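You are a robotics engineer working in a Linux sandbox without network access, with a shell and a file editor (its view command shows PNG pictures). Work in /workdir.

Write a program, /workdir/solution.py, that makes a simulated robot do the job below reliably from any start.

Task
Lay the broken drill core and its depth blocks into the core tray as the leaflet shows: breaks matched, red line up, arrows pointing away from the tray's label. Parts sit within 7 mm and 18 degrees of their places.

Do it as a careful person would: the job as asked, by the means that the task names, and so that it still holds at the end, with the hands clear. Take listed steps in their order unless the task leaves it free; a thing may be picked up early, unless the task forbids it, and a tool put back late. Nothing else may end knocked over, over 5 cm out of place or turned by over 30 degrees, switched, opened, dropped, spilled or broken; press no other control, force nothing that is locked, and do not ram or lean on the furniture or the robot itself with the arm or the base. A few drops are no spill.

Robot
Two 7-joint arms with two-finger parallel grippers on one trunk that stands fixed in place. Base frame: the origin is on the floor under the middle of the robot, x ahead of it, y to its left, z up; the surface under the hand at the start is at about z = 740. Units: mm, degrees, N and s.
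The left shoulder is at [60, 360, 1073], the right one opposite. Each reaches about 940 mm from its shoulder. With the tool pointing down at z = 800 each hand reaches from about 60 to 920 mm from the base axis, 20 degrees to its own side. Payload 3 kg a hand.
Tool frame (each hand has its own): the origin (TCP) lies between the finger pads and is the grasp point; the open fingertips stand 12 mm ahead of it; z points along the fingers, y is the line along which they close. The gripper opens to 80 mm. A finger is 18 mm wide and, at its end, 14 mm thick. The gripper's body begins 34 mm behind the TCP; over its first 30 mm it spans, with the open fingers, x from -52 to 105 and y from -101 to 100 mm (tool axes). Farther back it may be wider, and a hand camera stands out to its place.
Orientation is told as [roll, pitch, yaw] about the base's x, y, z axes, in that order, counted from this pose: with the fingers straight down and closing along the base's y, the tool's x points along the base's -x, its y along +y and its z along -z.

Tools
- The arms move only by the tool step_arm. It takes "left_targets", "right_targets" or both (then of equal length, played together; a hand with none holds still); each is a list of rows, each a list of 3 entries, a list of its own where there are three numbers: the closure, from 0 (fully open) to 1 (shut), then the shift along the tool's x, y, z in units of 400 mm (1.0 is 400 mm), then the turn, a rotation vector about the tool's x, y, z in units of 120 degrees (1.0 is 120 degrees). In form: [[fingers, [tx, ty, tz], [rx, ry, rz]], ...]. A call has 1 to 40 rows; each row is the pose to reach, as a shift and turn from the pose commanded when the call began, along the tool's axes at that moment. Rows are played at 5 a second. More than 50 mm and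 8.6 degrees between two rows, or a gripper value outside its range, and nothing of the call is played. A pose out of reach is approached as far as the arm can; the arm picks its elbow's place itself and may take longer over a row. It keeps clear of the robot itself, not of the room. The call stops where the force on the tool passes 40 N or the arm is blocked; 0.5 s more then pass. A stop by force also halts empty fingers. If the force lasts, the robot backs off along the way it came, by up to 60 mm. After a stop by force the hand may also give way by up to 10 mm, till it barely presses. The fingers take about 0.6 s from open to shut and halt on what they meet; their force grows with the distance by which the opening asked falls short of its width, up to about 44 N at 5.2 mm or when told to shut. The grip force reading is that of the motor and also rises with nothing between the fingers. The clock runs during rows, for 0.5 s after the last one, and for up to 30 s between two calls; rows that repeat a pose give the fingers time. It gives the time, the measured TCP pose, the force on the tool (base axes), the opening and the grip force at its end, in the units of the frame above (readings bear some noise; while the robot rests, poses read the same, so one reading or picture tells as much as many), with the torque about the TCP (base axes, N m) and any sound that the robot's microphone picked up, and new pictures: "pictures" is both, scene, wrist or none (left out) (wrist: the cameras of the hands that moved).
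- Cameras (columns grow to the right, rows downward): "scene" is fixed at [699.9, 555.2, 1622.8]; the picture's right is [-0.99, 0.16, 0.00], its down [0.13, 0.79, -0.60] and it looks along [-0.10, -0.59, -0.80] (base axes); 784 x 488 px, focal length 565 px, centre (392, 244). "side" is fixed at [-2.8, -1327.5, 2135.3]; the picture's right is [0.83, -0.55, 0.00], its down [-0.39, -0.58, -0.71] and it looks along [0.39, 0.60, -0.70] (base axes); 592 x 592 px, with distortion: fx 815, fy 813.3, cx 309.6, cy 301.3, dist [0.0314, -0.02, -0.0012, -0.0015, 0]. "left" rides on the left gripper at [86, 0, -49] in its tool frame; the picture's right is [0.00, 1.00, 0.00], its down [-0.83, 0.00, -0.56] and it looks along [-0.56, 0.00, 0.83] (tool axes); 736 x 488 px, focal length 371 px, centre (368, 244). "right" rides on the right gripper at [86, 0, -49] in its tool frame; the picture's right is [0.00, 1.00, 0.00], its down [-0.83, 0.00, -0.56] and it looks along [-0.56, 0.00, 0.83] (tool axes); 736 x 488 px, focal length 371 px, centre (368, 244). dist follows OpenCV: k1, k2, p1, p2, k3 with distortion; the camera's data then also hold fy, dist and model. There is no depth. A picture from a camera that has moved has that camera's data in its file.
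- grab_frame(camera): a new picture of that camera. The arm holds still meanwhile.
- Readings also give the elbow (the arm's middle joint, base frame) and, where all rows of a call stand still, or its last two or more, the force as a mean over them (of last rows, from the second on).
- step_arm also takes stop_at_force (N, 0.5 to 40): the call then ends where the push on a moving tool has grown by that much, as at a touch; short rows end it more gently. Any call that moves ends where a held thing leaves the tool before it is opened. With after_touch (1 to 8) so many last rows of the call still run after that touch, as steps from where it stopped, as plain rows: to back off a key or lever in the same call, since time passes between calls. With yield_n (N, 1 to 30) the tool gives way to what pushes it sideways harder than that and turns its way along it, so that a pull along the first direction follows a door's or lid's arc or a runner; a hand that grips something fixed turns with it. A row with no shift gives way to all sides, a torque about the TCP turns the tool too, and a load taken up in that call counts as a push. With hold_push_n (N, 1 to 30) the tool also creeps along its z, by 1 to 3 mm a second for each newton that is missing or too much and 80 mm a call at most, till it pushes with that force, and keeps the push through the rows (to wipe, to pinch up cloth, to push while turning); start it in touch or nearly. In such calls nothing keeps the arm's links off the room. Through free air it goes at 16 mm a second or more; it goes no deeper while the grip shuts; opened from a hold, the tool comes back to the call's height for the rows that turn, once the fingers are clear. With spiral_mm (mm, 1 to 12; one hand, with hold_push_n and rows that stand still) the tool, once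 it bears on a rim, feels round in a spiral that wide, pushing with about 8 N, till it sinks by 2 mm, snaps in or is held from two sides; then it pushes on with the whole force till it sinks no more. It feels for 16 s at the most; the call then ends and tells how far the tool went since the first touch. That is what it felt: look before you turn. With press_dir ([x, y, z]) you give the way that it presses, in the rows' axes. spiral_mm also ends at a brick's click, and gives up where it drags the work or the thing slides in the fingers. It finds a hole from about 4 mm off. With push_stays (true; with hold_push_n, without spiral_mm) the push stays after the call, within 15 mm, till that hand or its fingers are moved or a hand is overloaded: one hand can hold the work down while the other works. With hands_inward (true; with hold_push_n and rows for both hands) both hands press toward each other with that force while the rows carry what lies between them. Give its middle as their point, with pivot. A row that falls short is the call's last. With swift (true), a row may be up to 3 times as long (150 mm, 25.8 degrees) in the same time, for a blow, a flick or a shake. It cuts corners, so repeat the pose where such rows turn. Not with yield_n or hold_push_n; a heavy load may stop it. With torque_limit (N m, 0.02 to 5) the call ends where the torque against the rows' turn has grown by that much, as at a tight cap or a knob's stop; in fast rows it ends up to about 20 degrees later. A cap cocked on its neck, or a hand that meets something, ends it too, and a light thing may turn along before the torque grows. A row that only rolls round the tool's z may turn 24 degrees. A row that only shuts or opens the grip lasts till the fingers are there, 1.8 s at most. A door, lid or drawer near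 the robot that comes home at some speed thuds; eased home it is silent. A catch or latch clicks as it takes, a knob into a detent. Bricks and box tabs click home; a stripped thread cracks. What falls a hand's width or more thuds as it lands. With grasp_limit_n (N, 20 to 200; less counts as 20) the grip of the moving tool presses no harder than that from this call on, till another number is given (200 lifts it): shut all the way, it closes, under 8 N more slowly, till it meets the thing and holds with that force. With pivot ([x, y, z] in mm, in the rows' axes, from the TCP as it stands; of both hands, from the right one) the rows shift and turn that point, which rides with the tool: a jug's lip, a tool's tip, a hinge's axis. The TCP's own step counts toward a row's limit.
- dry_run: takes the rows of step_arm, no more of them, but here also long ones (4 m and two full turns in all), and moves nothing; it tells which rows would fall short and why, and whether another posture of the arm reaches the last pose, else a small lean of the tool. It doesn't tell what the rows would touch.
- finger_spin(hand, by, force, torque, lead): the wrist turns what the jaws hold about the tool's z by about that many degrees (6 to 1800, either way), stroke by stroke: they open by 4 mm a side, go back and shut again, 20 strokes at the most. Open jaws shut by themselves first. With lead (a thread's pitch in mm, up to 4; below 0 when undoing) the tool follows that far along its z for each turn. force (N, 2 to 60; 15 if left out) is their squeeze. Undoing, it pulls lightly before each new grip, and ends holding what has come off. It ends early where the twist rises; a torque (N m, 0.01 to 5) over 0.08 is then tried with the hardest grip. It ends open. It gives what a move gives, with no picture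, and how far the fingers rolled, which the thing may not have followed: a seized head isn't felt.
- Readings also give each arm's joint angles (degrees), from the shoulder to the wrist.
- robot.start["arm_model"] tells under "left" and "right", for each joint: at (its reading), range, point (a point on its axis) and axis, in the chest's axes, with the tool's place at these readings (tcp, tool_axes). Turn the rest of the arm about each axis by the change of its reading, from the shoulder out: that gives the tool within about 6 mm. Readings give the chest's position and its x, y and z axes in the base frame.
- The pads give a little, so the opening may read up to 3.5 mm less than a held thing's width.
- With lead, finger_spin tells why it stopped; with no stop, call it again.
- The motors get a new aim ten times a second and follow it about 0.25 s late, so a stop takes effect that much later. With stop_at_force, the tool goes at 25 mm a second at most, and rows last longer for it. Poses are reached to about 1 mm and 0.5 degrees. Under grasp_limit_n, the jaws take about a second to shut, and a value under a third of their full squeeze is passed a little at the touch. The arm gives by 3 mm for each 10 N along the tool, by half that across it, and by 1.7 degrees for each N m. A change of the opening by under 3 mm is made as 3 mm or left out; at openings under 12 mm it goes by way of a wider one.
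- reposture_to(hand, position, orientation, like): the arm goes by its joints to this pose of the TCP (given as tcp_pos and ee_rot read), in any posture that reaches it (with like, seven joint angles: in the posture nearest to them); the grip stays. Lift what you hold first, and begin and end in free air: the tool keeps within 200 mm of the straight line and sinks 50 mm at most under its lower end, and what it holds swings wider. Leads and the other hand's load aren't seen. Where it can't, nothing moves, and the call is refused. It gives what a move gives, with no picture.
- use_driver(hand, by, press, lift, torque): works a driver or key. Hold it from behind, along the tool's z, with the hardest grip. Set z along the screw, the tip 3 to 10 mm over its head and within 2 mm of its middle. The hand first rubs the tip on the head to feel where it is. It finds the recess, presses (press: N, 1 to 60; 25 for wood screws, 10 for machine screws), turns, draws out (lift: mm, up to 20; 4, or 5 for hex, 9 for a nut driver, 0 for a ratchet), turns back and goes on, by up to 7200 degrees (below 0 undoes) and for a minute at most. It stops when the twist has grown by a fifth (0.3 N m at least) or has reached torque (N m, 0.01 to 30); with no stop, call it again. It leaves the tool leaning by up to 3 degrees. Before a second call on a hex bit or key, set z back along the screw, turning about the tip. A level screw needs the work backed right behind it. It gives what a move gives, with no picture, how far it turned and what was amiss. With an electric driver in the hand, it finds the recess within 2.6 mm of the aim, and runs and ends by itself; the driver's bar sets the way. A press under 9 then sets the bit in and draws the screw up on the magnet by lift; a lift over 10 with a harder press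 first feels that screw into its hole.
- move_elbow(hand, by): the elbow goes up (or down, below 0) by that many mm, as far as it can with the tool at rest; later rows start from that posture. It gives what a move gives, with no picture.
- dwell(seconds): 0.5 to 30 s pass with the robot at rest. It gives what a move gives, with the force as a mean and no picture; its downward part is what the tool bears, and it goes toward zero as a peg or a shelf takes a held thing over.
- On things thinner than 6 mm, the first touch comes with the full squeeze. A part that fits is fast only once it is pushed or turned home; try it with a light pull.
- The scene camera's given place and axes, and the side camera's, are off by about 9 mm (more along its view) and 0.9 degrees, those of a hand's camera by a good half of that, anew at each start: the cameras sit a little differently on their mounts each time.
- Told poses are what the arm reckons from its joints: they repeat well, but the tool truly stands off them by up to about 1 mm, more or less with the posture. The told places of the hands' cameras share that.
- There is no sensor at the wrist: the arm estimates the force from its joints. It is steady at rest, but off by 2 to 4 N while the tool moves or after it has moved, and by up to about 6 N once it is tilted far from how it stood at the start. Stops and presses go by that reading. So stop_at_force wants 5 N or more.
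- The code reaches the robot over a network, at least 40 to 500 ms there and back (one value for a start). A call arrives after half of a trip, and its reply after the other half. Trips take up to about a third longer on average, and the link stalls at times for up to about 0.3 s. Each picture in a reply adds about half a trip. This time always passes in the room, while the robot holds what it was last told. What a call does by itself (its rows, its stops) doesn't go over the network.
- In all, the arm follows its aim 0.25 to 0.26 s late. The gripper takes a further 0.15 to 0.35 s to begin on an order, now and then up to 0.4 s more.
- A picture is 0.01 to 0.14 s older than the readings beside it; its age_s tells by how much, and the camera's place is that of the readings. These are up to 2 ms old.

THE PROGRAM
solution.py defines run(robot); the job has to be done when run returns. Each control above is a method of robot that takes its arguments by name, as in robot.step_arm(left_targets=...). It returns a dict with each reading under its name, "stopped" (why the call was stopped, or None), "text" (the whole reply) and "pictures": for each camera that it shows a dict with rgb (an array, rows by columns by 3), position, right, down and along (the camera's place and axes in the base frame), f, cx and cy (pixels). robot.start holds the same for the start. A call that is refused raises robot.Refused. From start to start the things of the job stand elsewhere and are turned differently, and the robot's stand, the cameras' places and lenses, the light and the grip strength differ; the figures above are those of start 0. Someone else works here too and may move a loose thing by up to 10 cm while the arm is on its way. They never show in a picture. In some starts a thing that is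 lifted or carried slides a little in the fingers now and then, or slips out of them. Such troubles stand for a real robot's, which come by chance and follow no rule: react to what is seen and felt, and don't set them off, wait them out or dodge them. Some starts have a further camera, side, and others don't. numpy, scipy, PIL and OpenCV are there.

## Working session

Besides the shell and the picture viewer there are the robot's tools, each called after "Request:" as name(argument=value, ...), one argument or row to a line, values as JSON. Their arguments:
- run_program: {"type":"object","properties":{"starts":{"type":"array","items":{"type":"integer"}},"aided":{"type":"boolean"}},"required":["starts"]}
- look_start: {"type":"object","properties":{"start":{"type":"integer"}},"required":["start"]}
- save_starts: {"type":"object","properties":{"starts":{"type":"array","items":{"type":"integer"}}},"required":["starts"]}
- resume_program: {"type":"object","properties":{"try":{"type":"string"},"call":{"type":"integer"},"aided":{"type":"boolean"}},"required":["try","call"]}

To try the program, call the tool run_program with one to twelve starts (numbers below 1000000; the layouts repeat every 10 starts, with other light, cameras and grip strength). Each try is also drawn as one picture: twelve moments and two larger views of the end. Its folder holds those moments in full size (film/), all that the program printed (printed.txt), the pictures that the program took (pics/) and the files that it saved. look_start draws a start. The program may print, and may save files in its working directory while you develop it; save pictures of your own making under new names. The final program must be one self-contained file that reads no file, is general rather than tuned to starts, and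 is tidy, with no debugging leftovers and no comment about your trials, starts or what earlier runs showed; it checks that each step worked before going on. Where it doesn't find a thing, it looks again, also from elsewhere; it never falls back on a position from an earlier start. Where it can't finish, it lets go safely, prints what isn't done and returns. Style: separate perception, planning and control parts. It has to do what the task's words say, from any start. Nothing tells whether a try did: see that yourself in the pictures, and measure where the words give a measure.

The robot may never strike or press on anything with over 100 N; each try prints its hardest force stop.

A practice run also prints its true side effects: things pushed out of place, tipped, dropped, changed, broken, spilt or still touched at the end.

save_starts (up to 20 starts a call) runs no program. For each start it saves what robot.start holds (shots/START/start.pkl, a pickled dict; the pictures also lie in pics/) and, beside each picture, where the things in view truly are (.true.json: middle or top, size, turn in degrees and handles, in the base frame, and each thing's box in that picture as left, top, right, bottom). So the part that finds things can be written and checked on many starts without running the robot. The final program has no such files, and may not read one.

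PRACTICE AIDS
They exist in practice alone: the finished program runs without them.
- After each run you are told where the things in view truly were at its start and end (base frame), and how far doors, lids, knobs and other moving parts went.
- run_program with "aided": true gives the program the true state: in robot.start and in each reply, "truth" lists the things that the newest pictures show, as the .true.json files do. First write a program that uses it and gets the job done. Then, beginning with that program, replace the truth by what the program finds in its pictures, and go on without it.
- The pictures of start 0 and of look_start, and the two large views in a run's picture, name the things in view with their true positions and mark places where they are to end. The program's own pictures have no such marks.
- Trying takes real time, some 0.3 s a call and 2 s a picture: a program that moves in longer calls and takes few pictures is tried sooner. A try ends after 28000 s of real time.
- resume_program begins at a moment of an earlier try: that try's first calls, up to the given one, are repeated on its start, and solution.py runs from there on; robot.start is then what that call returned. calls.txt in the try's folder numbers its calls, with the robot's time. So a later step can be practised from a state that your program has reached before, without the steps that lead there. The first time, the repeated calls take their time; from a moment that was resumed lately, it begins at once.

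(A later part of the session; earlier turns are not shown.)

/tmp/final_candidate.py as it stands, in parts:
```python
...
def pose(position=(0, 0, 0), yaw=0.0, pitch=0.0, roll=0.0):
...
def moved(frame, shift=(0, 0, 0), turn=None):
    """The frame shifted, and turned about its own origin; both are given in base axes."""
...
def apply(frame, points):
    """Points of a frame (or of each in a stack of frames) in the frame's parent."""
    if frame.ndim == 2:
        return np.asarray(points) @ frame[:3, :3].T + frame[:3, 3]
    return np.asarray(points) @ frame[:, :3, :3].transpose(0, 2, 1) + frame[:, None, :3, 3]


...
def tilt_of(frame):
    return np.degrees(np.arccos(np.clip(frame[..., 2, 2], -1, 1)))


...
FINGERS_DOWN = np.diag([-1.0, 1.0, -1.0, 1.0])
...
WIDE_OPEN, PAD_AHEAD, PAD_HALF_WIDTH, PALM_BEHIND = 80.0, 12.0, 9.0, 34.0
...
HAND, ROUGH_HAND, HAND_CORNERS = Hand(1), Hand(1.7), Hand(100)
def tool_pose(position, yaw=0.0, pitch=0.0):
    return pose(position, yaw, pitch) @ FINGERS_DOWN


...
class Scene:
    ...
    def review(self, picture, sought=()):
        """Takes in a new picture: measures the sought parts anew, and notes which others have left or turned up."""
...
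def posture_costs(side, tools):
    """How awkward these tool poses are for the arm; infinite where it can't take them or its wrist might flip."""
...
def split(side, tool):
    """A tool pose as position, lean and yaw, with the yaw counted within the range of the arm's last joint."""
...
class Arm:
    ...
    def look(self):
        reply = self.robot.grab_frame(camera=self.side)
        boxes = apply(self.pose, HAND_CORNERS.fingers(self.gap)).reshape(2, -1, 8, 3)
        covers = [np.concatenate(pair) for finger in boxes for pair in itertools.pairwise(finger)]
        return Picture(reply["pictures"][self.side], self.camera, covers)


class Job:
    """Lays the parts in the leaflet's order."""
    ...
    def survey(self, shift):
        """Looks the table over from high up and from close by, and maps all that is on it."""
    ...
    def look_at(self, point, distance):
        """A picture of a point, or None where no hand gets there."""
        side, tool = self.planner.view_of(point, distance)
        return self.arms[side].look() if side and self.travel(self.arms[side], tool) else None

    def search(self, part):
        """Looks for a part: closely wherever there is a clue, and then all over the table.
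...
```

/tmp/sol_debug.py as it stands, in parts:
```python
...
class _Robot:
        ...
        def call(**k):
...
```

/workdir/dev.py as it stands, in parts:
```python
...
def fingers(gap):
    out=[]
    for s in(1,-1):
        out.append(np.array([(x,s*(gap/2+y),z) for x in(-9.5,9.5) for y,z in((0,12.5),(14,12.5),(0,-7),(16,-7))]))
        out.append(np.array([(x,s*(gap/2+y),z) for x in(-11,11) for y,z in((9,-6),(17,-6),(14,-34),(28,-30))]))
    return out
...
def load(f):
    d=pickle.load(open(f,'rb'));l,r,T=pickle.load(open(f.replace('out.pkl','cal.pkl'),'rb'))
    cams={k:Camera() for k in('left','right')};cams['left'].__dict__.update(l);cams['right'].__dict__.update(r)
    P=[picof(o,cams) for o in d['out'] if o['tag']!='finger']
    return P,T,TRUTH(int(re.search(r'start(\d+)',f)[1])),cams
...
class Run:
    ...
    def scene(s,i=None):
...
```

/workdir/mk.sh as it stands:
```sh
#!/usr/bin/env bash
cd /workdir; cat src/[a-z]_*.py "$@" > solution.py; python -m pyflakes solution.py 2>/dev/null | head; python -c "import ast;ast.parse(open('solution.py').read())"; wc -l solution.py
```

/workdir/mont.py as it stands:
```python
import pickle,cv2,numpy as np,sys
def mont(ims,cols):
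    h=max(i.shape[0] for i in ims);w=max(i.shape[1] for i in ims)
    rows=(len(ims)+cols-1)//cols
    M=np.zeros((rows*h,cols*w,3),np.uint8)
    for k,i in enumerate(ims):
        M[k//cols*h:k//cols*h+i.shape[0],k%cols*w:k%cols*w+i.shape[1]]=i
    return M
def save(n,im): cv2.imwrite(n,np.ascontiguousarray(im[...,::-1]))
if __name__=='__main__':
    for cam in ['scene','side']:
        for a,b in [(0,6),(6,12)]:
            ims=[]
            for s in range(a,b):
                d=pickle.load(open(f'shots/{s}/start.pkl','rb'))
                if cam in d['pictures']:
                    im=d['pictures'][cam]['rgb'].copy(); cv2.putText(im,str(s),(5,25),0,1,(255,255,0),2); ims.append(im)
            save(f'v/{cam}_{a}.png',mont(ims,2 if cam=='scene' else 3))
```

Request:
run_program(
  starts=[90,91,92,93,94,95],
)

```text
start 90: the program ran to its end; ended at 783 s after 344 calls; force stops 0; side effects: none; picture: runs/038_start90/film.png
truly, at the start (base frame, mm): yellow depth block middle [546.0, -277.0, 760.0], turned -91.0 degrees; short laterite piece middle [527.0, -506.0, 758.0], turned -99.0 degrees; long laterite piece middle [551.0, 123.0, 758.0], turned -102.0 degrees; short sandstone piece middle [874.0, 223.0, 758.0], turned 43.0 degrees; long sandstone piece middle [707.0, -614.0, 766.0], turned -91.0 degrees; green depth block middle [561.0, -435.0, 760.0], turned -51.0 degrees; long marl piece middle [632.0, 121.0, 766.0], turned -90.0 degrees; short marl piece middle [906.0, -617.0, 758.0], turned -39.0 degrees; long limestone piece middle [639.0, -619.0, 766.0], turned 89.0 degrees; short limestone piece middle [648.0, 250.0, 758.0], turned 63.0 degrees; red depth block middle [553.0, -97.0, 760.0], turned 167.0 degrees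; short basalt piece middle [708.0, -491.0, 766.0], turned -91.0 degrees; long basalt piece middle [700.0, 6.0, 766.0], turned -90.0 degrees; short granite piece middle [897.0, 88.0, 758.0], turned 178.0 degrees; long granite piece middle [567.0, -618.0, 758.0], turned -57.0 degrees; white depth block middle [564.0, -161.0, 760.0], turned 83.0 degrees
truly, at the end (base frame, mm): yellow depth block middle [773.0, -117.0, 765.0], turned 90.0 degrees; short laterite piece middle [773.0, -160.0, 763.0], turned -90.0 degrees; long laterite piece middle [773.0, -228.0, 763.0], turned -90.0 degrees; short sandstone piece middle [773.0, -299.0, 763.0], turned -90.0 degrees; long sandstone piece middle [773.0, -364.0, 763.0], turned -90.0 degrees; green depth block middle [715.0, -117.0, 765.0], turned 90.0 degrees; long marl piece middle [715.0, -174.0, 763.0], turned -90.0 degrees; short marl piece middle [715.0, -240.0, 763.0], turned -90.0 degrees; long limestone piece middle [715.0, -312.0, 763.0], turned -90.0 degrees; short limestone piece middle [715.0, -379.0, 763.0], turned -90.0 degrees; red depth block middle [657.0, -115.0, 765.0], turned -90.0 degrees; short basalt piece middle [657.0, -158.0, 763.0], turned -90.0 degrees; long basalt piece middle [657.0, -221.0, 763.0], turned -90.0 degrees; short granite piece middle [656.0, -282.0, 763.0], turned -90.0 degrees; long granite piece middle [657.0, -350.0, 763.0], turned -90.0 degrees; white depth block middle [658.0, -402.0, 765.0], turned 90.0 degrees
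Done: all parts are seen within 1.9 mm and 2.0 degrees of their places.

start 91: the program ran to its end; ended at 1754 s after 684 calls; force stops 0; side effects: none; picture: runs/038_start91/film.png
truly, at the start (base frame, mm): yellow depth block middle [581.0, -92.0, 760.0], turned -27.0 degrees; short laterite piece middle [682.0, -300.0, 766.0], turned -90.0 degrees; long laterite piece middle [905.0, 194.0, 758.0], turned 165.0 degrees; short sandstone piece middle [919.0, 297.0, 758.0], turned 98.0 degrees; long sandstone piece middle [588.0, -395.0, 758.0], turned 87.0 degrees; green depth block middle [600.0, 8.0, 760.0], turned -39.0 degrees; long marl piece middle [692.0, 319.0, 766.0], turned -90.0 degrees; short marl piece middle [818.0, -439.0, 766.0], turned -90.0 degrees; long limestone piece middle [618.0, -528.0, 758.0], turned -16.0 degrees; short limestone piece middle [604.0, 266.0, 758.0], turned -61.0 degrees; red depth block middle [593.0, -254.0, 760.0], turned 81.0 degrees; short basalt piece middle [926.0, -366.0, 758.0], turned 81.0 degrees; long basalt piece middle [760.0, 204.0, 766.0], turned -90.0 degrees; short granite piece middle [689.0, 435.0, 758.0], turned -160.0 degrees; long granite piece middle [818.0, -305.0, 766.0], turned -90.0 degrees; white depth block middle [601.0, 103.0, 760.0], turned -24.0 degrees
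truly, at the end (base frame, mm): yellow depth block middle [822.0, 83.0, 765.0], turned 90.0 degrees; short laterite piece middle [823.0, 39.0, 763.0], turned -90.0 degrees; long laterite piece middle [823.0, -27.0, 763.0], turned -89.0 degrees; short sandstone piece middle [990.0, 282.0, 758.0], turned 143.0 degrees; long sandstone piece middle [823.0, -163.0, 763.0], turned -90.0 degrees; green depth block middle [764.0, 81.0, 765.0], turned -91.0 degrees; long marl piece middle [764.0, 23.0, 763.0], turned -90.0 degrees; short marl piece middle [765.0, -41.0, 763.0], turned -90.0 degrees; long limestone piece middle [764.0, -112.0, 763.0], turned -90.0 degrees; short limestone piece middle [764.0, -180.0, 763.0], turned -90.0 degrees; red depth block middle [707.0, 82.0, 765.0], turned 90.0 degrees; short basalt piece middle [706.0, 40.0, 763.0], turned -90.0 degrees; long basalt piece middle [707.0, -23.0, 763.0], turned -90.0 degrees; short granite piece middle [708.0, -84.0, 763.0], turned -90.0 degrees; long granite piece middle [707.0, -149.0, 763.0], turned -90.0 degrees; white depth block middle [708.0, -202.0, 765.0], turned -90.0 degrees
The short marl piece slipped out of the hand.
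The short basalt piece slipped out of the hand.
The white depth block slipped out of the hand.
Not done: the short sandstone piece is not at its place in the tray.

start 92: the program ran to its end; ended at 1105 s after 523 calls; force stops 0; side effects: none; picture: runs/038_start92/film.png
truly, at the start (base frame, mm): yellow depth block middle [583.0, -144.0, 760.0], turned -170.0 degrees; short laterite piece middle [654.0, -594.0, 758.0], turned -168.0 degrees; long laterite piece middle [554.0, 113.0, 758.0], turned -68.0 degrees; short sandstone piece middle [850.0, 179.0, 758.0], turned -175.0 degrees; long sandstone piece middle [700.0, -470.0, 766.0], turned -90.0 degrees; green depth block middle [535.0, -2.0, 760.0], turned 164.0 degrees; long marl piece middle [550.0, 235.0, 758.0], turned -13.0 degrees; short marl piece middle [550.0, -336.0, 758.0], turned -122.0 degrees; long limestone piece middle [551.0, -436.0, 758.0], turned -174.0 degrees; short limestone piece middle [848.0, 369.0, 758.0], turned -54.0 degrees; red depth block middle [541.0, -203.0, 760.0], turned 148.0 degrees; short basalt piece middle [700.0, -347.0, 766.0], turned -90.0 degrees; long basalt piece middle [700.0, 156.0, 766.0], turned -90.0 degrees; short granite piece middle [768.0, 290.0, 766.0], turned 90.0 degrees; long granite piece middle [547.0, -532.0, 758.0], turned -175.0 degrees; white depth block middle [586.0, -84.0, 760.0], turned -100.0 degrees
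truly, at the end (base frame, mm): yellow depth block middle [773.0, 33.0, 765.0], turned -90.0 degrees; short laterite piece middle [774.0, -11.0, 763.0], turned -90.0 degrees; long laterite piece middle [774.0, -78.0, 763.0], turned -90.0 degrees; short sandstone piece middle [773.0, -148.0, 763.0], turned -90.0 degrees; long sandstone piece middle [774.0, -214.0, 763.0], turned -90.0 degrees; green depth block middle [716.0, 33.0, 765.0], turned -90.0 degrees; long marl piece middle [715.0, -24.0, 763.0], turned -90.0 degrees; short marl piece middle [716.0, -89.0, 763.0], turned -90.0 degrees; long limestone piece middle [715.0, -162.0, 763.0], turned -90.0 degrees; short limestone piece middle [716.0, -230.0, 763.0], turned -90.0 degrees; red depth block middle [658.0, 33.0, 765.0], turned -90.0 degrees; short basalt piece middle [657.0, -6.0, 763.0], turned -90.0 degrees; long basalt piece middle [657.0, -73.0, 763.0], turned -90.0 degrees; short granite piece middle [657.0, -134.0, 763.0], turned -90.0 degrees; long granite piece middle [657.0, -200.0, 763.0], turned -90.0 degrees; white depth block middle [658.0, -253.0, 765.0], turned -90.0 degrees
The short marl piece slipped out of the hand.
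The white depth block slipped out of the hand.
Done: all parts are seen within 1.9 mm and 1.8 degrees of their places.

start 93: the program ran to its end; ended at 801 s after 346 calls; force stops 0; side effects: none; picture: runs/038_start93/film.png
truly, at the start (base frame, mm): yellow depth block middle [588.0, -174.0, 760.0], turned 167.0 degrees; short laterite piece middle [905.0, -544.0, 758.0], turned -172.0 degrees; long laterite piece middle [749.0, 337.0, 758.0], turned 142.0 degrees; short sandstone piece middle [635.0, -16.0, 758.0], turned -107.0 degrees; long sandstone piece middle [750.0, -519.0, 766.0], turned -90.0 degrees; green depth block middle [607.0, 122.0, 760.0], turned 31.0 degrees; long marl piece middle [682.0, 221.0, 766.0], turned -90.0 degrees; short marl piece middle [818.0, -539.0, 766.0], turned -90.0 degrees; long limestone piece middle [666.0, -654.0, 758.0], turned -28.0 degrees; short limestone piece middle [601.0, 245.0, 758.0], turned 179.0 degrees; red depth block middle [622.0, -286.0, 760.0], turned 164.0 degrees; short basalt piece middle [750.0, -397.0, 766.0], turned -90.0 degrees; long basalt piece middle [750.0, 106.0, 766.0], turned -90.0 degrees; short granite piece middle [915.0, 209.0, 758.0], turned -78.0 degrees; long granite piece middle [607.0, -423.0, 758.0], turned 71.0 degrees; white depth block middle [593.0, -100.0, 760.0], turned 134.0 degrees
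truly, at the end (base frame, mm): yellow depth block middle [823.0, -17.0, 765.0], turned -90.0 degrees; short laterite piece middle [824.0, -59.0, 763.0], turned -90.0 degrees; long laterite piece middle [823.0, -128.0, 763.0], turned -90.0 degrees; short sandstone piece middle [824.0, -199.0, 763.0], turned -90.0 degrees; long sandstone piece middle [824.0, -263.0, 763.0], turned -90.0 degrees; green depth block middle [765.0, -18.0, 765.0], turned -90.0 degrees; long marl piece middle [765.0, -76.0, 763.0], turned -90.0 degrees; short marl piece middle [765.0, -141.0, 763.0], turned -90.0 degrees; long limestone piece middle [765.0, -213.0, 763.0], turned -90.0 degrees; short limestone piece middle [765.0, -280.0, 763.0], turned -90.0 degrees; red depth block middle [706.0, -18.0, 765.0], turned -89.0 degrees; short basalt piece middle [706.0, -58.0, 763.0], turned -90.0 degrees; long basalt piece middle [707.0, -122.0, 763.0], turned -90.0 degrees; short granite piece middle [706.0, -182.0, 763.0], turned -90.0 degrees; long granite piece middle [707.0, -250.0, 763.0], turned -90.0 degrees; white depth block middle [707.0, -302.0, 765.0], turned -89.0 degrees
Done: all parts are seen within 2.1 mm and 3.5 degrees of their places.

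start 94: the program ran to its end; ended at 922 s after 365 calls; force stops 0; side effects: none; picture: runs/038_start94/film.png
truly, at the start (base frame, mm): yellow depth block middle [581.0, -176.0, 760.0], turned -174.0 degrees; short laterite piece middle [550.0, -373.0, 758.0], turned -57.0 degrees; long laterite piece middle [861.0, 276.0, 758.0], turned -123.0 degrees; short sandstone piece middle [648.0, 172.0, 766.0], turned 90.0 degrees; long sandstone piece middle [637.0, -600.0, 758.0], turned -27.0 degrees; green depth block middle [581.0, -10.0, 760.0], turned -46.0 degrees; long marl piece middle [648.0, 298.0, 766.0], turned -90.0 degrees; short marl piece middle [858.0, -456.0, 758.0], turned 82.0 degrees; long limestone piece middle [865.0, -376.0, 758.0], turned 2.0 degrees; short limestone piece middle [561.0, 143.0, 758.0], turned 155.0 degrees; red depth block middle [546.0, -73.0, 760.0], turned -156.0 degrees; short basalt piece middle [558.0, -460.0, 758.0], turned -90.0 degrees; long basalt piece middle [716.0, 183.0, 766.0], turned -90.0 degrees; short granite piece middle [784.0, 317.0, 766.0], turned 90.0 degrees; long granite piece middle [768.0, -355.0, 766.0], turned -90.0 degrees; white depth block middle [542.0, -230.0, 760.0], turned -86.0 degrees
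truly, at the end (base frame, mm): yellow depth block middle [773.0, 33.0, 765.0], turned -90.0 degrees; short laterite piece middle [773.0, -10.0, 763.0], turned -90.0 degrees; long laterite piece middle [773.0, -79.0, 763.0], turned -90.0 degrees; short sandstone piece middle [773.0, -151.0, 763.0], turned -90.0 degrees; long sandstone piece middle [773.0, -214.0, 763.0], turned -90.0 degrees; green depth block middle [715.0, 32.0, 765.0], turned 90.0 degrees; long marl piece middle [714.0, -26.0, 763.0], turned -90.0 degrees; short marl piece middle [714.0, -90.0, 763.0], turned -90.0 degrees; long limestone piece middle [715.0, -161.0, 763.0], turned -90.0 degrees; short limestone piece middle [714.0, -229.0, 763.0], turned -90.0 degrees; red depth block middle [656.0, 34.0, 765.0], turned 90.0 degrees; short basalt piece middle [657.0, -6.0, 763.0], turned -91.0 degrees; long basalt piece middle [656.0, -71.0, 763.0], turned -90.0 degrees; short granite piece middle [656.0, -131.0, 763.0], turned -90.0 degrees; long granite piece middle [657.0, -199.0, 763.0], turned -90.0 degrees; white depth block middle [657.0, -251.0, 765.0], turned -90.0 degrees
The long laterite piece slipped out of the hand.
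The short granite piece slipped out of the hand.
Done: all parts are seen within 2.0 mm and 3.3 degrees of their places.

start 95: the program ran to its end; ended at 785 s after 340 calls; force stops 0; side effects: none; picture: runs/038_start95/film.png
truly, at the start (base frame, mm): yellow depth block middle [566.0, -201.0, 760.0], turned -7.0 degrees; short laterite piece middle [581.0, -748.0, 758.0], turned -174.0 degrees; long laterite piece middle [895.0, 81.0, 758.0], turned 19.0 degrees; short sandstone piece middle [557.0, -74.0, 758.0], turned 178.0 degrees; long sandstone piece middle [700.0, -619.0, 766.0], turned -90.0 degrees; green depth block middle [570.0, -151.0, 760.0], turned 103.0 degrees; long marl piece middle [632.0, 121.0, 766.0], turned -90.0 degrees; short marl piece middle [892.0, -640.0, 758.0], turned 95.0 degrees; long limestone piece middle [632.0, -626.0, 766.0], turned 90.0 degrees; short limestone piece middle [900.0, 192.0, 758.0], turned 58.0 degrees; red depth block middle [562.0, -656.0, 760.0], turned -104.0 degrees; short basalt piece middle [700.0, -497.0, 766.0], turned -90.0 degrees; long basalt piece middle [570.0, 162.0, 758.0], turned 65.0 degrees; short granite piece middle [652.0, 250.0, 758.0], turned 33.0 degrees; long granite piece middle [555.0, -531.0, 758.0], turned 121.0 degrees; white depth block middle [559.0, 79.0, 760.0], turned -66.0 degrees
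truly, at the end (base frame, mm): yellow depth block middle [773.0, -117.0, 765.0], turned -89.0 degrees; short laterite piece middle [773.0, -159.0, 763.0], turned -89.0 degrees; long laterite piece middle [774.0, -229.0, 763.0], turned -90.0 degrees; short sandstone piece middle [773.0, -299.0, 763.0], turned -90.0 degrees; long sandstone piece middle [774.0, -364.0, 763.0], turned -90.0 degrees; green depth block middle [715.0, -117.0, 765.0], turned 90.0 degrees; long marl piece middle [715.0, -174.0, 763.0], turned -90.0 degrees; short marl piece middle [715.0, -241.0, 763.0], turned -90.0 degrees; long limestone piece middle [716.0, -312.0, 763.0], turned -90.0 degrees; short limestone piece middle [715.0, -379.0, 763.0], turned -90.0 degrees; red depth block middle [657.0, -118.0, 765.0], turned 90.0 degrees; short basalt piece middle [657.0, -157.0, 763.0], turned -90.0 degrees; long basalt piece middle [657.0, -222.0, 763.0], turned -90.0 degrees; short granite piece middle [656.0, -282.0, 763.0], turned -90.0 degrees; long granite piece middle [657.0, -349.0, 763.0], turned -90.0 degrees; white depth block middle [657.0, -401.0, 765.0], turned -90.0 degrees
Done: all parts are seen within 1.7 mm and 2.3 degrees of their places.
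```

```bash
cd /workdir && ls runs/038_start91 && ls runs/038_start91/pics | wc -l && ls runs/038_start91/pics | head -8 && cat dev.py && md5sum solution.py
```

```text
calls.txt
film
film.png
pics
printed.txt
solution.py
324
000_left.json
000_left.png
000_right.json
000_right.png
000_scene.json
000_scene.png
000_side.json
000_side.png
import os
os.environ['OMP_NUM_THREADS']='1';os.environ['OPENBLAS_NUM_THREADS']='1'
import glob,pickle,re,time,sys
from mont import mont,save
for f in sorted(glob.glob('/workdir/src/[a-z]_*.py')): exec(compile(open(f).read(),f,'exec'))
np.set_printoptions(precision=2,suppress=True,linewidth=170)
TR={0:(715,-259),1:(765,-59),2:(715,-109),3:(765,-159),4:(715,-109),5:(715,-259),6:(715,-159),7:(715,-159),8:(715,-59),9:(715,-59)}
def toolof(o,side):
    r,p,y=o[side+'_ee_rot'];return pose(o[side+'_tcp_pos'],y,p,r)@np.diag([-1.,1,-1,1])
def fingers(gap):
    out=[]
    for s in(1,-1):
        out.append(np.array([(x,s*(gap/2+y),z) for x in(-9.5,9.5) for y,z in((0,12.5),(14,12.5),(0,-7),(16,-7))]))
        out.append(np.array([(x,s*(gap/2+y),z) for x in(-11,11) for y,z in((9,-6),(17,-6),(14,-34),(28,-30))]))
    return out
def picof(o,cams,side=None):
    side=side or o['side'];T=toolof(o,side)
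    return Picture(o['pictures'][side],cams[side],[apply(T,c) for c in fingers(o[side+'_finger_gap'])])
def draw(p,items,im=None,others=(),g=1.3,s=1):
    if im is None: im=cv2.resize(np.clip(p.rgb*g,0,255).astype(np.uint8),None,fx=s,fy=s,interpolation=cv2.INTER_CUBIC)
    for sh,T in items:
        e=find_edges(p,sh,T,[o for o in others if o.pose is not T],3)
        if e is None: continue
        for a,w in zip(p.project(apply(T,e.points)),e.weights):
            u,v=((a+.5)*s-.5).round().astype(int);im[max(v,0):v+min(s,2),max(u,0):u+min(s,2)]=(0,255,0) if w>.5 else (255,0,255)
    return im
def load(f):
    d=pickle.load(open(f,'rb'));l,r,T=pickle.load(open(f.replace('out.pkl','cal.pkl'),'rb'))
    cams={k:Camera() for k in('left','right')};cams['left'].__dict__.update(l);cams['right'].__dict__.update(r)
    P=[picof(o,cams) for o in d['out'] if o['tag']!='finger']
    return P,T,TRUTH(int(re.search(r'start(\d+)',f)[1])),cams
def TRUTH(s):
    import json
    T={}
    for st in (s%10,s%10+10):
        for f in sorted(glob.glob(f'/workdir/shots/{st}/pics/*.true.json')):
            for t in json.load(open(f))['things']: T.setdefault(t['name'],t)
    return T
SETS=[f.replace('cal.pkl','out.pkl') for f in sorted(glob.glob('/workdir/runs/00[56]_*/cal.pkl'))]
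SH={n:s for _,r in LEAFLET for n,_,s in r}
class Run:
    def __init__(s,name):
        s.dir=glob.glob(f'/workdir/runs/{name}*')[0] if '/' not in name else name
        s.d=pickle.load(open(s.dir+'/state.pkl','rb'));s.looks=s.d['looks'];s.start=int(re.search(r'start(\d+)',s.dir)[1])
        s.files=[f for f in sorted(glob.glob(s.dir+'/pics/*.png'),key=lambda f:int(os.path.basename(f).split('_')[0])) if '/000_' not in f]
        s.cams={k:Camera() for k in SIDES}
        for k in SIDES: s.cams[k].__dict__.update(s.d['cams'][k])
    def idx(s,n): return [l['n'] for l in s.looks].index(n)
    def pic(s,i):
        l=s.looks[i];return Picture(dict(l['shot'],rgb=np.ascontiguousarray(cv2.imread(s.files[i])[...,::-1])),s.cams[l['side']],list(l['covers']))
    def scene(s,i=None):
        v=s.d['survey'];d=v if i is None else s.looks[i]['scene']
        S=Scene();S.tray.pose=d['tray'];S.height=v['tray'][2,3];S.racks=[Thing(RACK,r) for r in d['racks']];S.bare=v['bare'].copy();S.clutter=cKDTree(v['obst'])
        if v['leaflet']: S.leaflet=Thing(leaflet_stand(v['leaflet'][0]),v['leaflet'][1])
        for p,T,h in zip(S.parts,d['parts'],d['held']):p.pose=T;p.held=h
        for a,b in zip(s.looks[:(i or 0)],s.looks[1:]):
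            for p,A,B in zip(S.parts,a['scene']['parts'],b['scene']['parts']):
                if A is None and B is not None: S.clutter=cKDTree(S.clutter.data[Thing(p.shape,B).distance(S.clutter.data,30)>25])
        S.find_outline();return S
def part_of(S,name): return [p for p in S.parts if p.name.startswith(name)][0]
def mapim(S):
    O=S.clutter.data;pts=O[np.argsort(O[:,2])];im=cv2.resize(np.dstack([S.bare*70]*3).astype(np.uint8),None,fx=2,fy=2,interpolation=0)
    for t in S.solids(): cv2.polylines(im,[cv2.convexHull(((apply(t.pose,t.shape.corners)[:,1::-1]-[-1000,380])/2).astype(np.int32))],True,(255,255,255))
    col=cv2.applyColorMap(np.clip((pts[:,2]-720)*.8,0,255).astype(np.uint8),cv2.COLORMAP_TURBO)[:,0,::-1]
    for q,k in zip(((pts[:,:2]-[380,-1000])/2).astype(int),col):
        if q.min()>=0: im[q[0]:q[0]+2,q[1]:q[1]+2]=k
    return im
def crop(v,items,c,others=(),h=120,mm=45,body=True):
    s=h/(mm*v.focal/norm(v.eye-c));u,w=v.project(c)
    M=np.array([[s,0,h-s*u],[0,s,h-s*w]])
    im=cv2.warpAffine(np.clip(v.rgb*1.3,0,255).astype(np.uint8),M,(2*h,2*h),flags=cv2.INTER_CUBIC)
    for sh,T in items:
        e=None if T is None else find_edges(v,sh,T,others,3)
        if e is None: continue
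        for a,k in zip(v.project(apply(T,e.points)),e.weights):
            x,y=(M@np.r_[a,1]).round().astype(int)
            if min(x,y)>=0: im[y:y+2,x:x+2]=(0,255,0) if k>.5 else (255,0,255)
    if not body: return im
    b=cv2.warpAffine((v.body(items[0][0])*v.open*255).astype(np.uint8),M,(2*h,2*h))
    return np.vstack([im,np.dstack([b]*3)])
def sheet(ims,k=6,f='v/a.png'):
    ims=list(ims);k=min(k,len(ims))
    while len(ims)%k: ims.append(ims[0]*0)
    cv2.imwrite(f,np.vstack([np.hstack(ims[i:i+k]) for i in range(0,len(ims),k)])[...,::-1])
def lab(im,t):
    im=np.ascontiguousarray(im);cv2.putText(im,t,(3,14),0,.45,(255,255,0),1);return im
ad563824a2c830992f6ad46aa624fe6b  solution.py
```

View /workdir/runs/038_start91/film.png

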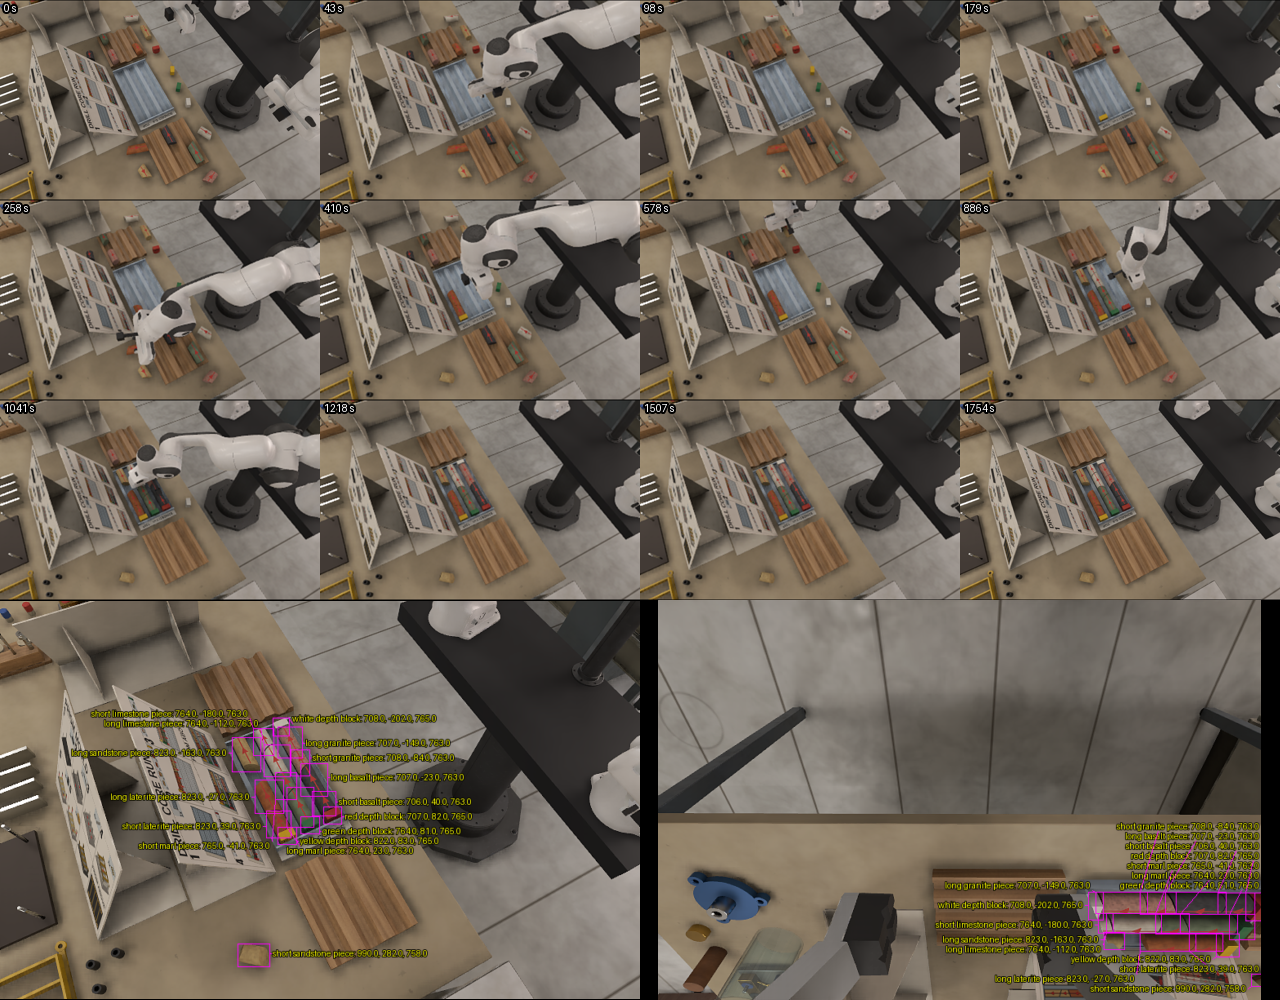

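```bash
cd /workdir && grep grab_frame runs/038_start91/calls.txt | awk '$2>235 && $2<520' | tr '\n' ';'; ls runs/038_start91/pics/*.png | sed -n '20,60p' | xargs -n1 basename | tr '\n' ' '; cat runs/038_start91/pics/$(ls runs/038_start91/pics | grep json | sed -n 30p)
```

```text
100 241.3 s grab_frame;104 249.8 s grab_frame;106 258.1 s grab_frame;114 278.2 s grab_frame;118 285.4 s grab_frame;126 304.6 s grab_frame;132 319.4 s grab_frame;136 328.0 s grab_frame;143 346.8 s grab_frame;148 361.6 s grab_frame;153 375.1 s grab_frame;156 381.3 s grab_frame;160 394.8 s grab_frame;166 410.0 s grab_frame;168 414.5 s grab_frame;174 431.2 s grab_frame;179 444.8 s grab_frame;181 449.2 s grab_frame;187 465.9 s grab_frame;192 479.6 s grab_frame;195 485.8 s grab_frame;200 500.8 s grab_frame;206 516.2 s grab_frame;047_left.png 054_right.png 057_right.png 059_right.png 062_right.png 064_right.png 067_right.png 069_right.png 076_left.png 084_left.png 088_left.png 097_right.png 105_right.png 109_right.png 118_left.png 125_left.png 129_left.png 132_left.png 141_left.png 145_left.png 154_right.png 161_right.png 166_right.png 174_left.png 179_right.png 185_left.png 188_left.png 193_right.png 200_left.png 202_left.png 208_right.png 214_left.png 216_left.png 223_right.png 228_left.png 231_left.png 237_right.png 243_left.png 246_left.png 252_right.png 258_left.png {"position": [726.5, 83.4, 877.2], "right": [-0.0082, 1.0, 0.0017], "down": [0.714, 0.0046, 0.7001], "along": [0.7001, 0.0069, -0.7141], "f": 370.6, "cx": 368.0, "cy": 244.0, "age_s": 0.088}
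```

```bash
cd /workdir && cat > fv.py <<'E'
"""python fv.py scale RUN call,call..  pictures of a final-build run"""
import sys,glob,os,cv2,numpy as np,json
s=float(sys.argv[1]);d=glob.glob(f'runs/{sys.argv[2]}*')[0]
calls=[l.split() for l in open(d+'/calls.txt') if 'grab_frame' in l]
files=[f for f in sorted(glob.glob(d+'/pics/*.png'),key=lambda f:int(os.path.basename(f).split('_')[0])) if '/000_' not in f]
F={int(c[0]):f for c,f in zip(calls,files)};ims=[]
for n in map(int,sys.argv[3].split(',')):
    im=cv2.resize(cv2.imread(F[n]),None,fx=s,fy=s,interpolation=cv2.INTER_AREA);cv2.putText(im,str(n),(5,20),0,.7,(0,255,255),2);ims.append(im)
    print(n,os.path.basename(F[n]),json.load(open(F[n][:-3]+'json'))['position'])
k=min(len(ims),int(1250/ims[0].shape[1]))
while len(ims)%k: ims.append(ims[0]*0)
cv2.imwrite('v/a.png',np.vstack([np.hstack(ims[i:i+k]) for i in range(0,len(ims),k)]))
E
python fv.py .55 038_start91 106,114,118,126,132,136,143,148,160
```

```text
106 132_left.png [950.3, 171.6, 905.2]
114 141_left.png [654.6, -92.4, 880.0]
118 145_left.png [654.5, -92.6, 910.4]
126 154_right.png [498.7, -75.0, 856.9]
132 161_right.png [817.9, -131.8, 859.0]
136 166_right.png [806.3, -131.4, 863.7]
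143 174_left.png [871.0, 397.6, 853.6]
148 179_right.png [724.4, -131.5, 1006.3]
160 193_right.png [723.6, -131.4, 1005.3]
```

View /workdir/v/a.png

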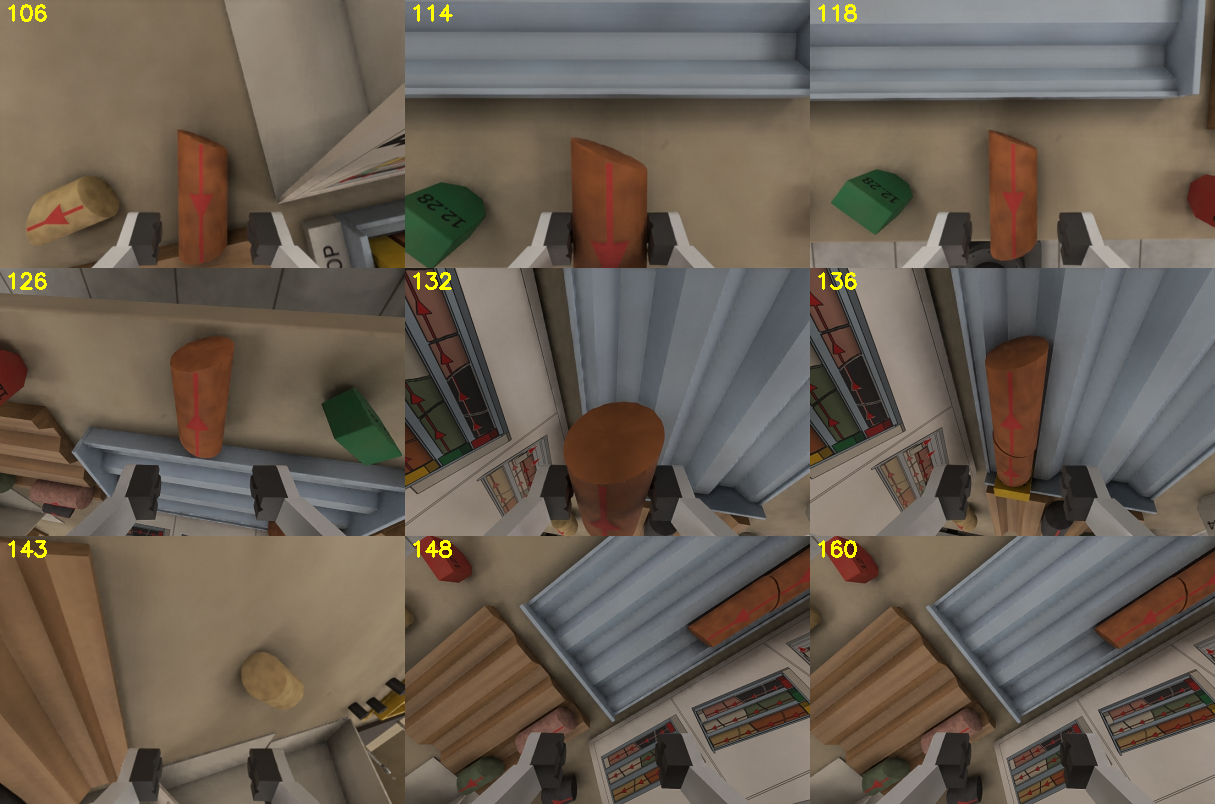

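```bash
cd /workdir && cat src/only.py; cat > src/surv.py <<'E'

def _only_survey(self):
    self.survey(0*X)
    for part in self.scene.parts: self.search(part)
    part=self.scene.parts[3]
    if picture:=self.look_at(part.pose[:3,3],210): self.scene.review(picture,[part])
    self.arms['left'].look()
Job.run=_only_survey
Job.finish=lambda self:None
E
./mk.sh src/debug.py src/surv.py; ls -d runs/*start33 runs/*start70; grep -h "NO MOVE" -B3 runs/*start33/log.txt | head -8 | cut -c1-170; cat t53.py sim.py
```

```text
_undone=Job.undone
Job.undone=lambda s:[p for p in _undone(s) if p.name in('short marl piece','short basalt piece')]
skew_grasps0=skew_grasps
def skew_grasps(part):
    g=skew_grasps0(part);return some_of(g,g.costs<-99)
_wrap(Arm,'play',lambda a,r,t:a.opening==0 and a.gap<5 and log('   play',_t(a.pose),'aim',t[-1][:3,3],'F',np.array(_S['last'][a.side+'_wrist_force'])))
2025 solution.py
runs/019_start33
runs/025_start70
runs/026_start70
runs/027_start70
runs/028_start70
119   253   plan short laterite piece right 30.7 squar open 44 lift 0.0 REST [ 604.  -184.   759.6][-45.  -0.   0.] 3.9s
122   266    measure short laterite piece [ 983.5 -534.3  759.6][-171.3   -0.    -0.6] ERR [-2.7 -0.8  1.6] -0 scores [0.  0.  9.8 9.8 9.8]
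122   266   SEARCHED short laterite piece True
122   266   plan NO MOVE
--
127   279    measure yellow depth block PLACE [0.6 0.3 0. ][ 3. -0.  0.] ERR [0.  2.8 1.5] 2 scores [7.8 7.8 9.7]
130   285    measure short laterite piece [1000.9 -530.   759.6][-171.     0.    -1.1] ERR [1.6 1.5 1.6] 0 scores [2.3 2.7 2.7 9.4 9.4 9.4]
130   285   SEARCHED short laterite piece True
# the other person's moves, offline
from sim import *
rng=np.random.default_rng(int(sys.argv[1]));mode=sys.argv[2];n=bad=0
for k in range(10):
    S0=fresh(k)
    D=[min(norm(p.pose[:3,3]-s) for s in SHOULDERS.values()) for p in S0.parts]
    idx=[i for i,p in enumerate(S0.parts) if (D[i]>840)==(mode=='far') and not S0.floor_under(p.pose)]
    for i in idx*int(sys.argv[3]):
        S=fresh(k);p=S.parts[i]
        for q in S.parts[:i]: q.pose=S.places(q)[0]
        for _ in range(200):
            a=rng.uniform(0,2*np.pi);w=rng.uniform(50,100)*np.array([np.cos(a),np.sin(a),0])
            right=np.cross(p.pose[:3,0],Z)
            T=moved(p.pose@pose(roll=18*round(np.degrees(w@right/18)/18)*isinstance(p.shape,Core)),w)
            if S.gap_to_edge(T)>30 and all(S.gap_to_things(p,apply(moved(T,-f*w),p.shape.skin),5)>1 and Planner(S).room(apply(moved(T,-f*w+9*Z),p.shape.skin)[None],p)[0]>0 for f in (0,.3,.6)): break
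        else: continue
        p.pose=T;ok,s,dt=play(S,p,n=14);bad+=not ok;n+=1
        print(k,i,p.name[:12],T[:3,3].round(),angles_of(T).round(),'d%.0f'%min(norm(T[:3,3]-s) for s in SHOULDERS.values()),'OK' if ok else 'FAIL',s,'%.0fs'%dt,flush=True)
print('bad',bad,'of',n)
# offline planner simulator: tumbled parts
from dev import *
RUNS=['014_start10','016_start21','014_start12','016_start23','012_start4','016_start25','015_start16','015_start17','015_start18','016_start9']
def fresh(k):
    R=Run(RUNS[k]);S=R.scene()
    for i in range(20,40):
        for p,T in zip(S.parts,R.looks[i]['scene']['parts']):
            if p.pose is None: p.pose=T
    for p in S.parts: S.clutter=cKDTree(S.clutter.data[p.distance(S.clutter.data,30)>25])
    return S
def settle(S,p,T):
    if S.misfit(p,T)[0]<1: return T
    r=p.shape.rests_near(T)[0];yaw=angles_of(T@inverse(r))[0]
    return pose((T[0,3],T[1,3],S.height+S.floor_under(T)),yaw)@r
def after_roll(m): return stroked(m.part,STROKE*unit((m.end-m.part.pose)[:3,3]))
def play(S,p,verbose=False,n=9):
    P=Planner(S);out=[];t=time.time()
    for k in range(n):
        m=P.next_move(p)
        if not m.side: out.append('NONE');break
        m.part.pose=after_roll(m) if m.kind is touches else settle(S,m.part,m.end)
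        if m.kind is touches: out.append('roll')
        out.append('%s%s%.0f%s'%('' if m.part is p else '*',m.side[0].upper() if m.kind is skew_grasps else m.side[0],m.cost,'' if S.misfit(m.part)[0]<1 else '(%.0f,%.0f t%.0f)'%(*m.part.pose[:2,3],tilt_of(m.part.pose))))
        if S.misfit(p)[0]<1: break
    return S.misfit(p)[0]<1,' '.join(out),time.time()-t
if __name__=='__main__':
    rng=np.random.default_rng(int(sys.argv[1]));kind=sys.argv[2];bad=0
    for k in range(10):
      for rep in range(int(sys.argv[3])):
        S=fresh(k);idx=[i for i,p in enumerate(S.parts) if isinstance(p.shape,Block)==(kind!='core')]
        i=rng.choice(idx);p=S.parts[i]
        for q in S.parts[:i]: q.pose=S.places(q)[0]
        a,b=p.pose[:3,3],S.places(p)[0][:3,3]
        if kind=='core': att=p.shape.rests[rng.integers(20)] if rng.random()<.6 else pose((0,0,p.shape.length/2),0,90,rng.uniform(0,360))
        else: att=p.shape.rests[rng.choice([1,2,3,2,3,4,5,6])]
        for _ in range(300):
            c=a+(b-a)*rng.random()+rng.normal(0,25,3);c[2]=S.height
            T=pose(c,rng.uniform(0,360))@att
            if kind=='table' and S.floor_under(T): continue
            T=S.let_down(p.shape,T,T[:3,3]+300*Z)
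            if S.gap_to_edge(T)>15 and S.gap_to_things(p,apply(T,p.shape.skin),5)>(-1.6 if S.floor_under(T) else 1): break
        p.pose=T;ok,s,dt=play(S,p);bad+=not ok
        print(k,p.name[:12],T[:3,3].round(),angles_of(T).round(),'OK' if ok else 'FAIL',s,'%.0fs'%dt,flush=True)
    print('bad',bad)
```

Request:
resume_program(
  try="038_start91",
  call=143,
)

```text
start 91: the program ran to its end; ended at 531 s after 78 calls; force stops 0; side effects: none; picture: runs/039_start91/film.png
truly, at the start (base frame, mm): yellow depth block middle [581.0, -92.0, 760.0], turned -27.0 degrees; short laterite piece middle [682.0, -300.0, 766.0], turned -90.0 degrees; long laterite piece middle [905.0, 194.0, 758.0], turned 165.0 degrees; short sandstone piece middle [919.0, 297.0, 758.0], turned 98.0 degrees; long sandstone piece middle [588.0, -395.0, 758.0], turned 87.0 degrees; green depth block middle [600.0, 8.0, 760.0], turned -39.0 degrees; long marl piece middle [692.0, 319.0, 766.0], turned -90.0 degrees; short marl piece middle [818.0, -439.0, 766.0], turned -90.0 degrees; long limestone piece middle [618.0, -528.0, 758.0], turned -16.0 degrees; short limestone piece middle [604.0, 266.0, 758.0], turned -61.0 degrees; red depth block middle [593.0, -254.0, 760.0], turned 81.0 degrees; short basalt piece middle [926.0, -366.0, 758.0], turned 81.0 degrees; long basalt piece middle [760.0, 204.0, 766.0], turned -90.0 degrees; short granite piece middle [689.0, 435.0, 758.0], turned -160.0 degrees; long granite piece middle [818.0, -305.0, 766.0], turned -90.0 degrees; white depth block middle [601.0, 103.0, 760.0], turned -24.0 degrees
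truly, at the end (base frame, mm): yellow depth block middle [822.0, 83.0, 765.0], turned 90.0 degrees; short laterite piece middle [823.0, 39.0, 763.0], turned -90.0 degrees; long laterite piece middle [823.0, -26.0, 763.0], turned -89.0 degrees; short sandstone piece middle [990.0, 282.0, 758.0], turned 143.0 degrees; long sandstone piece middle [588.0, -395.0, 758.0], turned 87.0 degrees; green depth block middle [600.0, 8.0, 760.0], turned -39.0 degrees; long marl piece middle [692.0, 319.0, 766.0], turned -90.0 degrees; short marl piece middle [818.0, -439.0, 766.0], turned -90.0 degrees; long limestone piece middle [618.0, -528.0, 758.0], turned -16.0 degrees; short limestone piece middle [604.0, 266.0, 758.0], turned -61.0 degrees; red depth block middle [593.0, -254.0, 760.0], turned 81.0 degrees; short basalt piece middle [926.0, -366.0, 758.0], turned 81.0 degrees; long basalt piece middle [760.0, 204.0, 766.0], turned -90.0 degrees; short granite piece middle [689.0, 435.0, 758.0], turned -160.0 degrees; long granite piece middle [818.0, -305.0, 766.0], turned -90.0 degrees; white depth block middle [601.0, 103.0, 760.0], turned -24.0 degrees
```

```bash
cd /workdir && tail -4 runs/039_start91/log.txt | cut -c1-200; cat > t61.py <<'E'
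from dev import *
# farthest reach of a fingertip on a core's top
res=[]
for yaw,lean,pitch in itertools.product(range(0,360,5),(12,15,18,20,22,-12,-15,-18,-20,-22),range(-55,56,5)):
    tool=pose(yaw=yaw,roll=lean)@tool_pose((0,0,0),0,pitch)
    F=np.split(apply(tool,HAND_CORNERS.fingers(WIDE_OPEN)),2)
    for k,f in enumerate(F):
        tip=f[f[:,2]<f[:,2].min()+.1].mean(0)
        low=min(F[1-k][:,2].min(),apply(tool,HAND_CORNERS.body)[:,2].min())-tip[2]+36
        if low<1 or low>36: continue
        ds=np.arange(880,950,1.)
        T=np.array([moved(tool,np.array([60+d,360,776])-tip) for d in ds])
        ok=np.isfinite(posture_costs('left',T))
        if ok.any(): res.append((ds[ok].max(),yaw,lean,pitch,round(low,1),round(float(tilt_of(tool@FINGERS_DOWN)))))
res.sort(reverse=True)
print(res[:8]);print([r for r in res if r[4]>4][:8]);print([r for r in res if r[1]%15==0 and abs(r[2]) in(12,18) and r[3]%10==0 and abs(r[3])<=40][:5])
E
python t61.py
```

```text
 72   517   SEARCHED long granite piece True
 72   517   SEARCHED white depth block True
 77   530    measure short sandstone piece [991.9 282.5 758.5][ 144.    -0.  -109.6]  scores [7.6 7.6 7.6 3.5 7.5 7.5]
 78   530 END real 449s cpu 108s 297 MB worst seen [520.  176.6] max q5 36.9
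[(np.float64(912.0), 230, 20, 50, np.float64(3.7), 53), (np.float64(912.0), 230, 20, 45, np.float64(3.7), 48), (np.float64(912.0), 230, 20, 40, np.float64(3.7), 44), (np.float64(912.0), 230, 18, 50, np.float64(6.8), 52), (np.float64(912.0), 230, 18, 45, np.float64(6.8), 48), (np.float64(912.0), 225, 20, 50, np.float64(3.7), 53), (np.float64(912.0), 225, 20, 45, np.float64(3.7), 48), (np.float64(912.0), 225, 20, 40, np.float64(3.7), 44)]
[(np.float64(912.0), 230, 18, 50, np.float64(6.8), 52), (np.float64(912.0), 230, 18, 45, np.float64(6.8), 48), (np.float64(912.0), 225, 18, 50, np.float64(6.8), 52), (np.float64(912.0), 225, 18, 45, np.float64(6.8), 48), (np.float64(912.0), 225, 15, 50, np.float64(11.5), 52), (np.float64(912.0), 135, -15, 50, np.float64(11.5), 52), (np.float64(912.0), 135, -18, 50, np.float64(6.8), 52), (np.float64(912.0), 135, -18, 45, np.float64(6.8), 48)]
[(np.float64(911.0), 225, 18, 40, np.float64(6.8), 43), (np.float64(911.0), 135, -18, 40, np.float64(6.8), 43), (np.float64(909.0), 210, 18, 40, np.float64(6.8), 43), (np.float64(908.0), 225, 12, 40, np.float64(16.4), 41), (np.float64(908.0), 135, -12, 40, np.float64(16.4), 41)]
```

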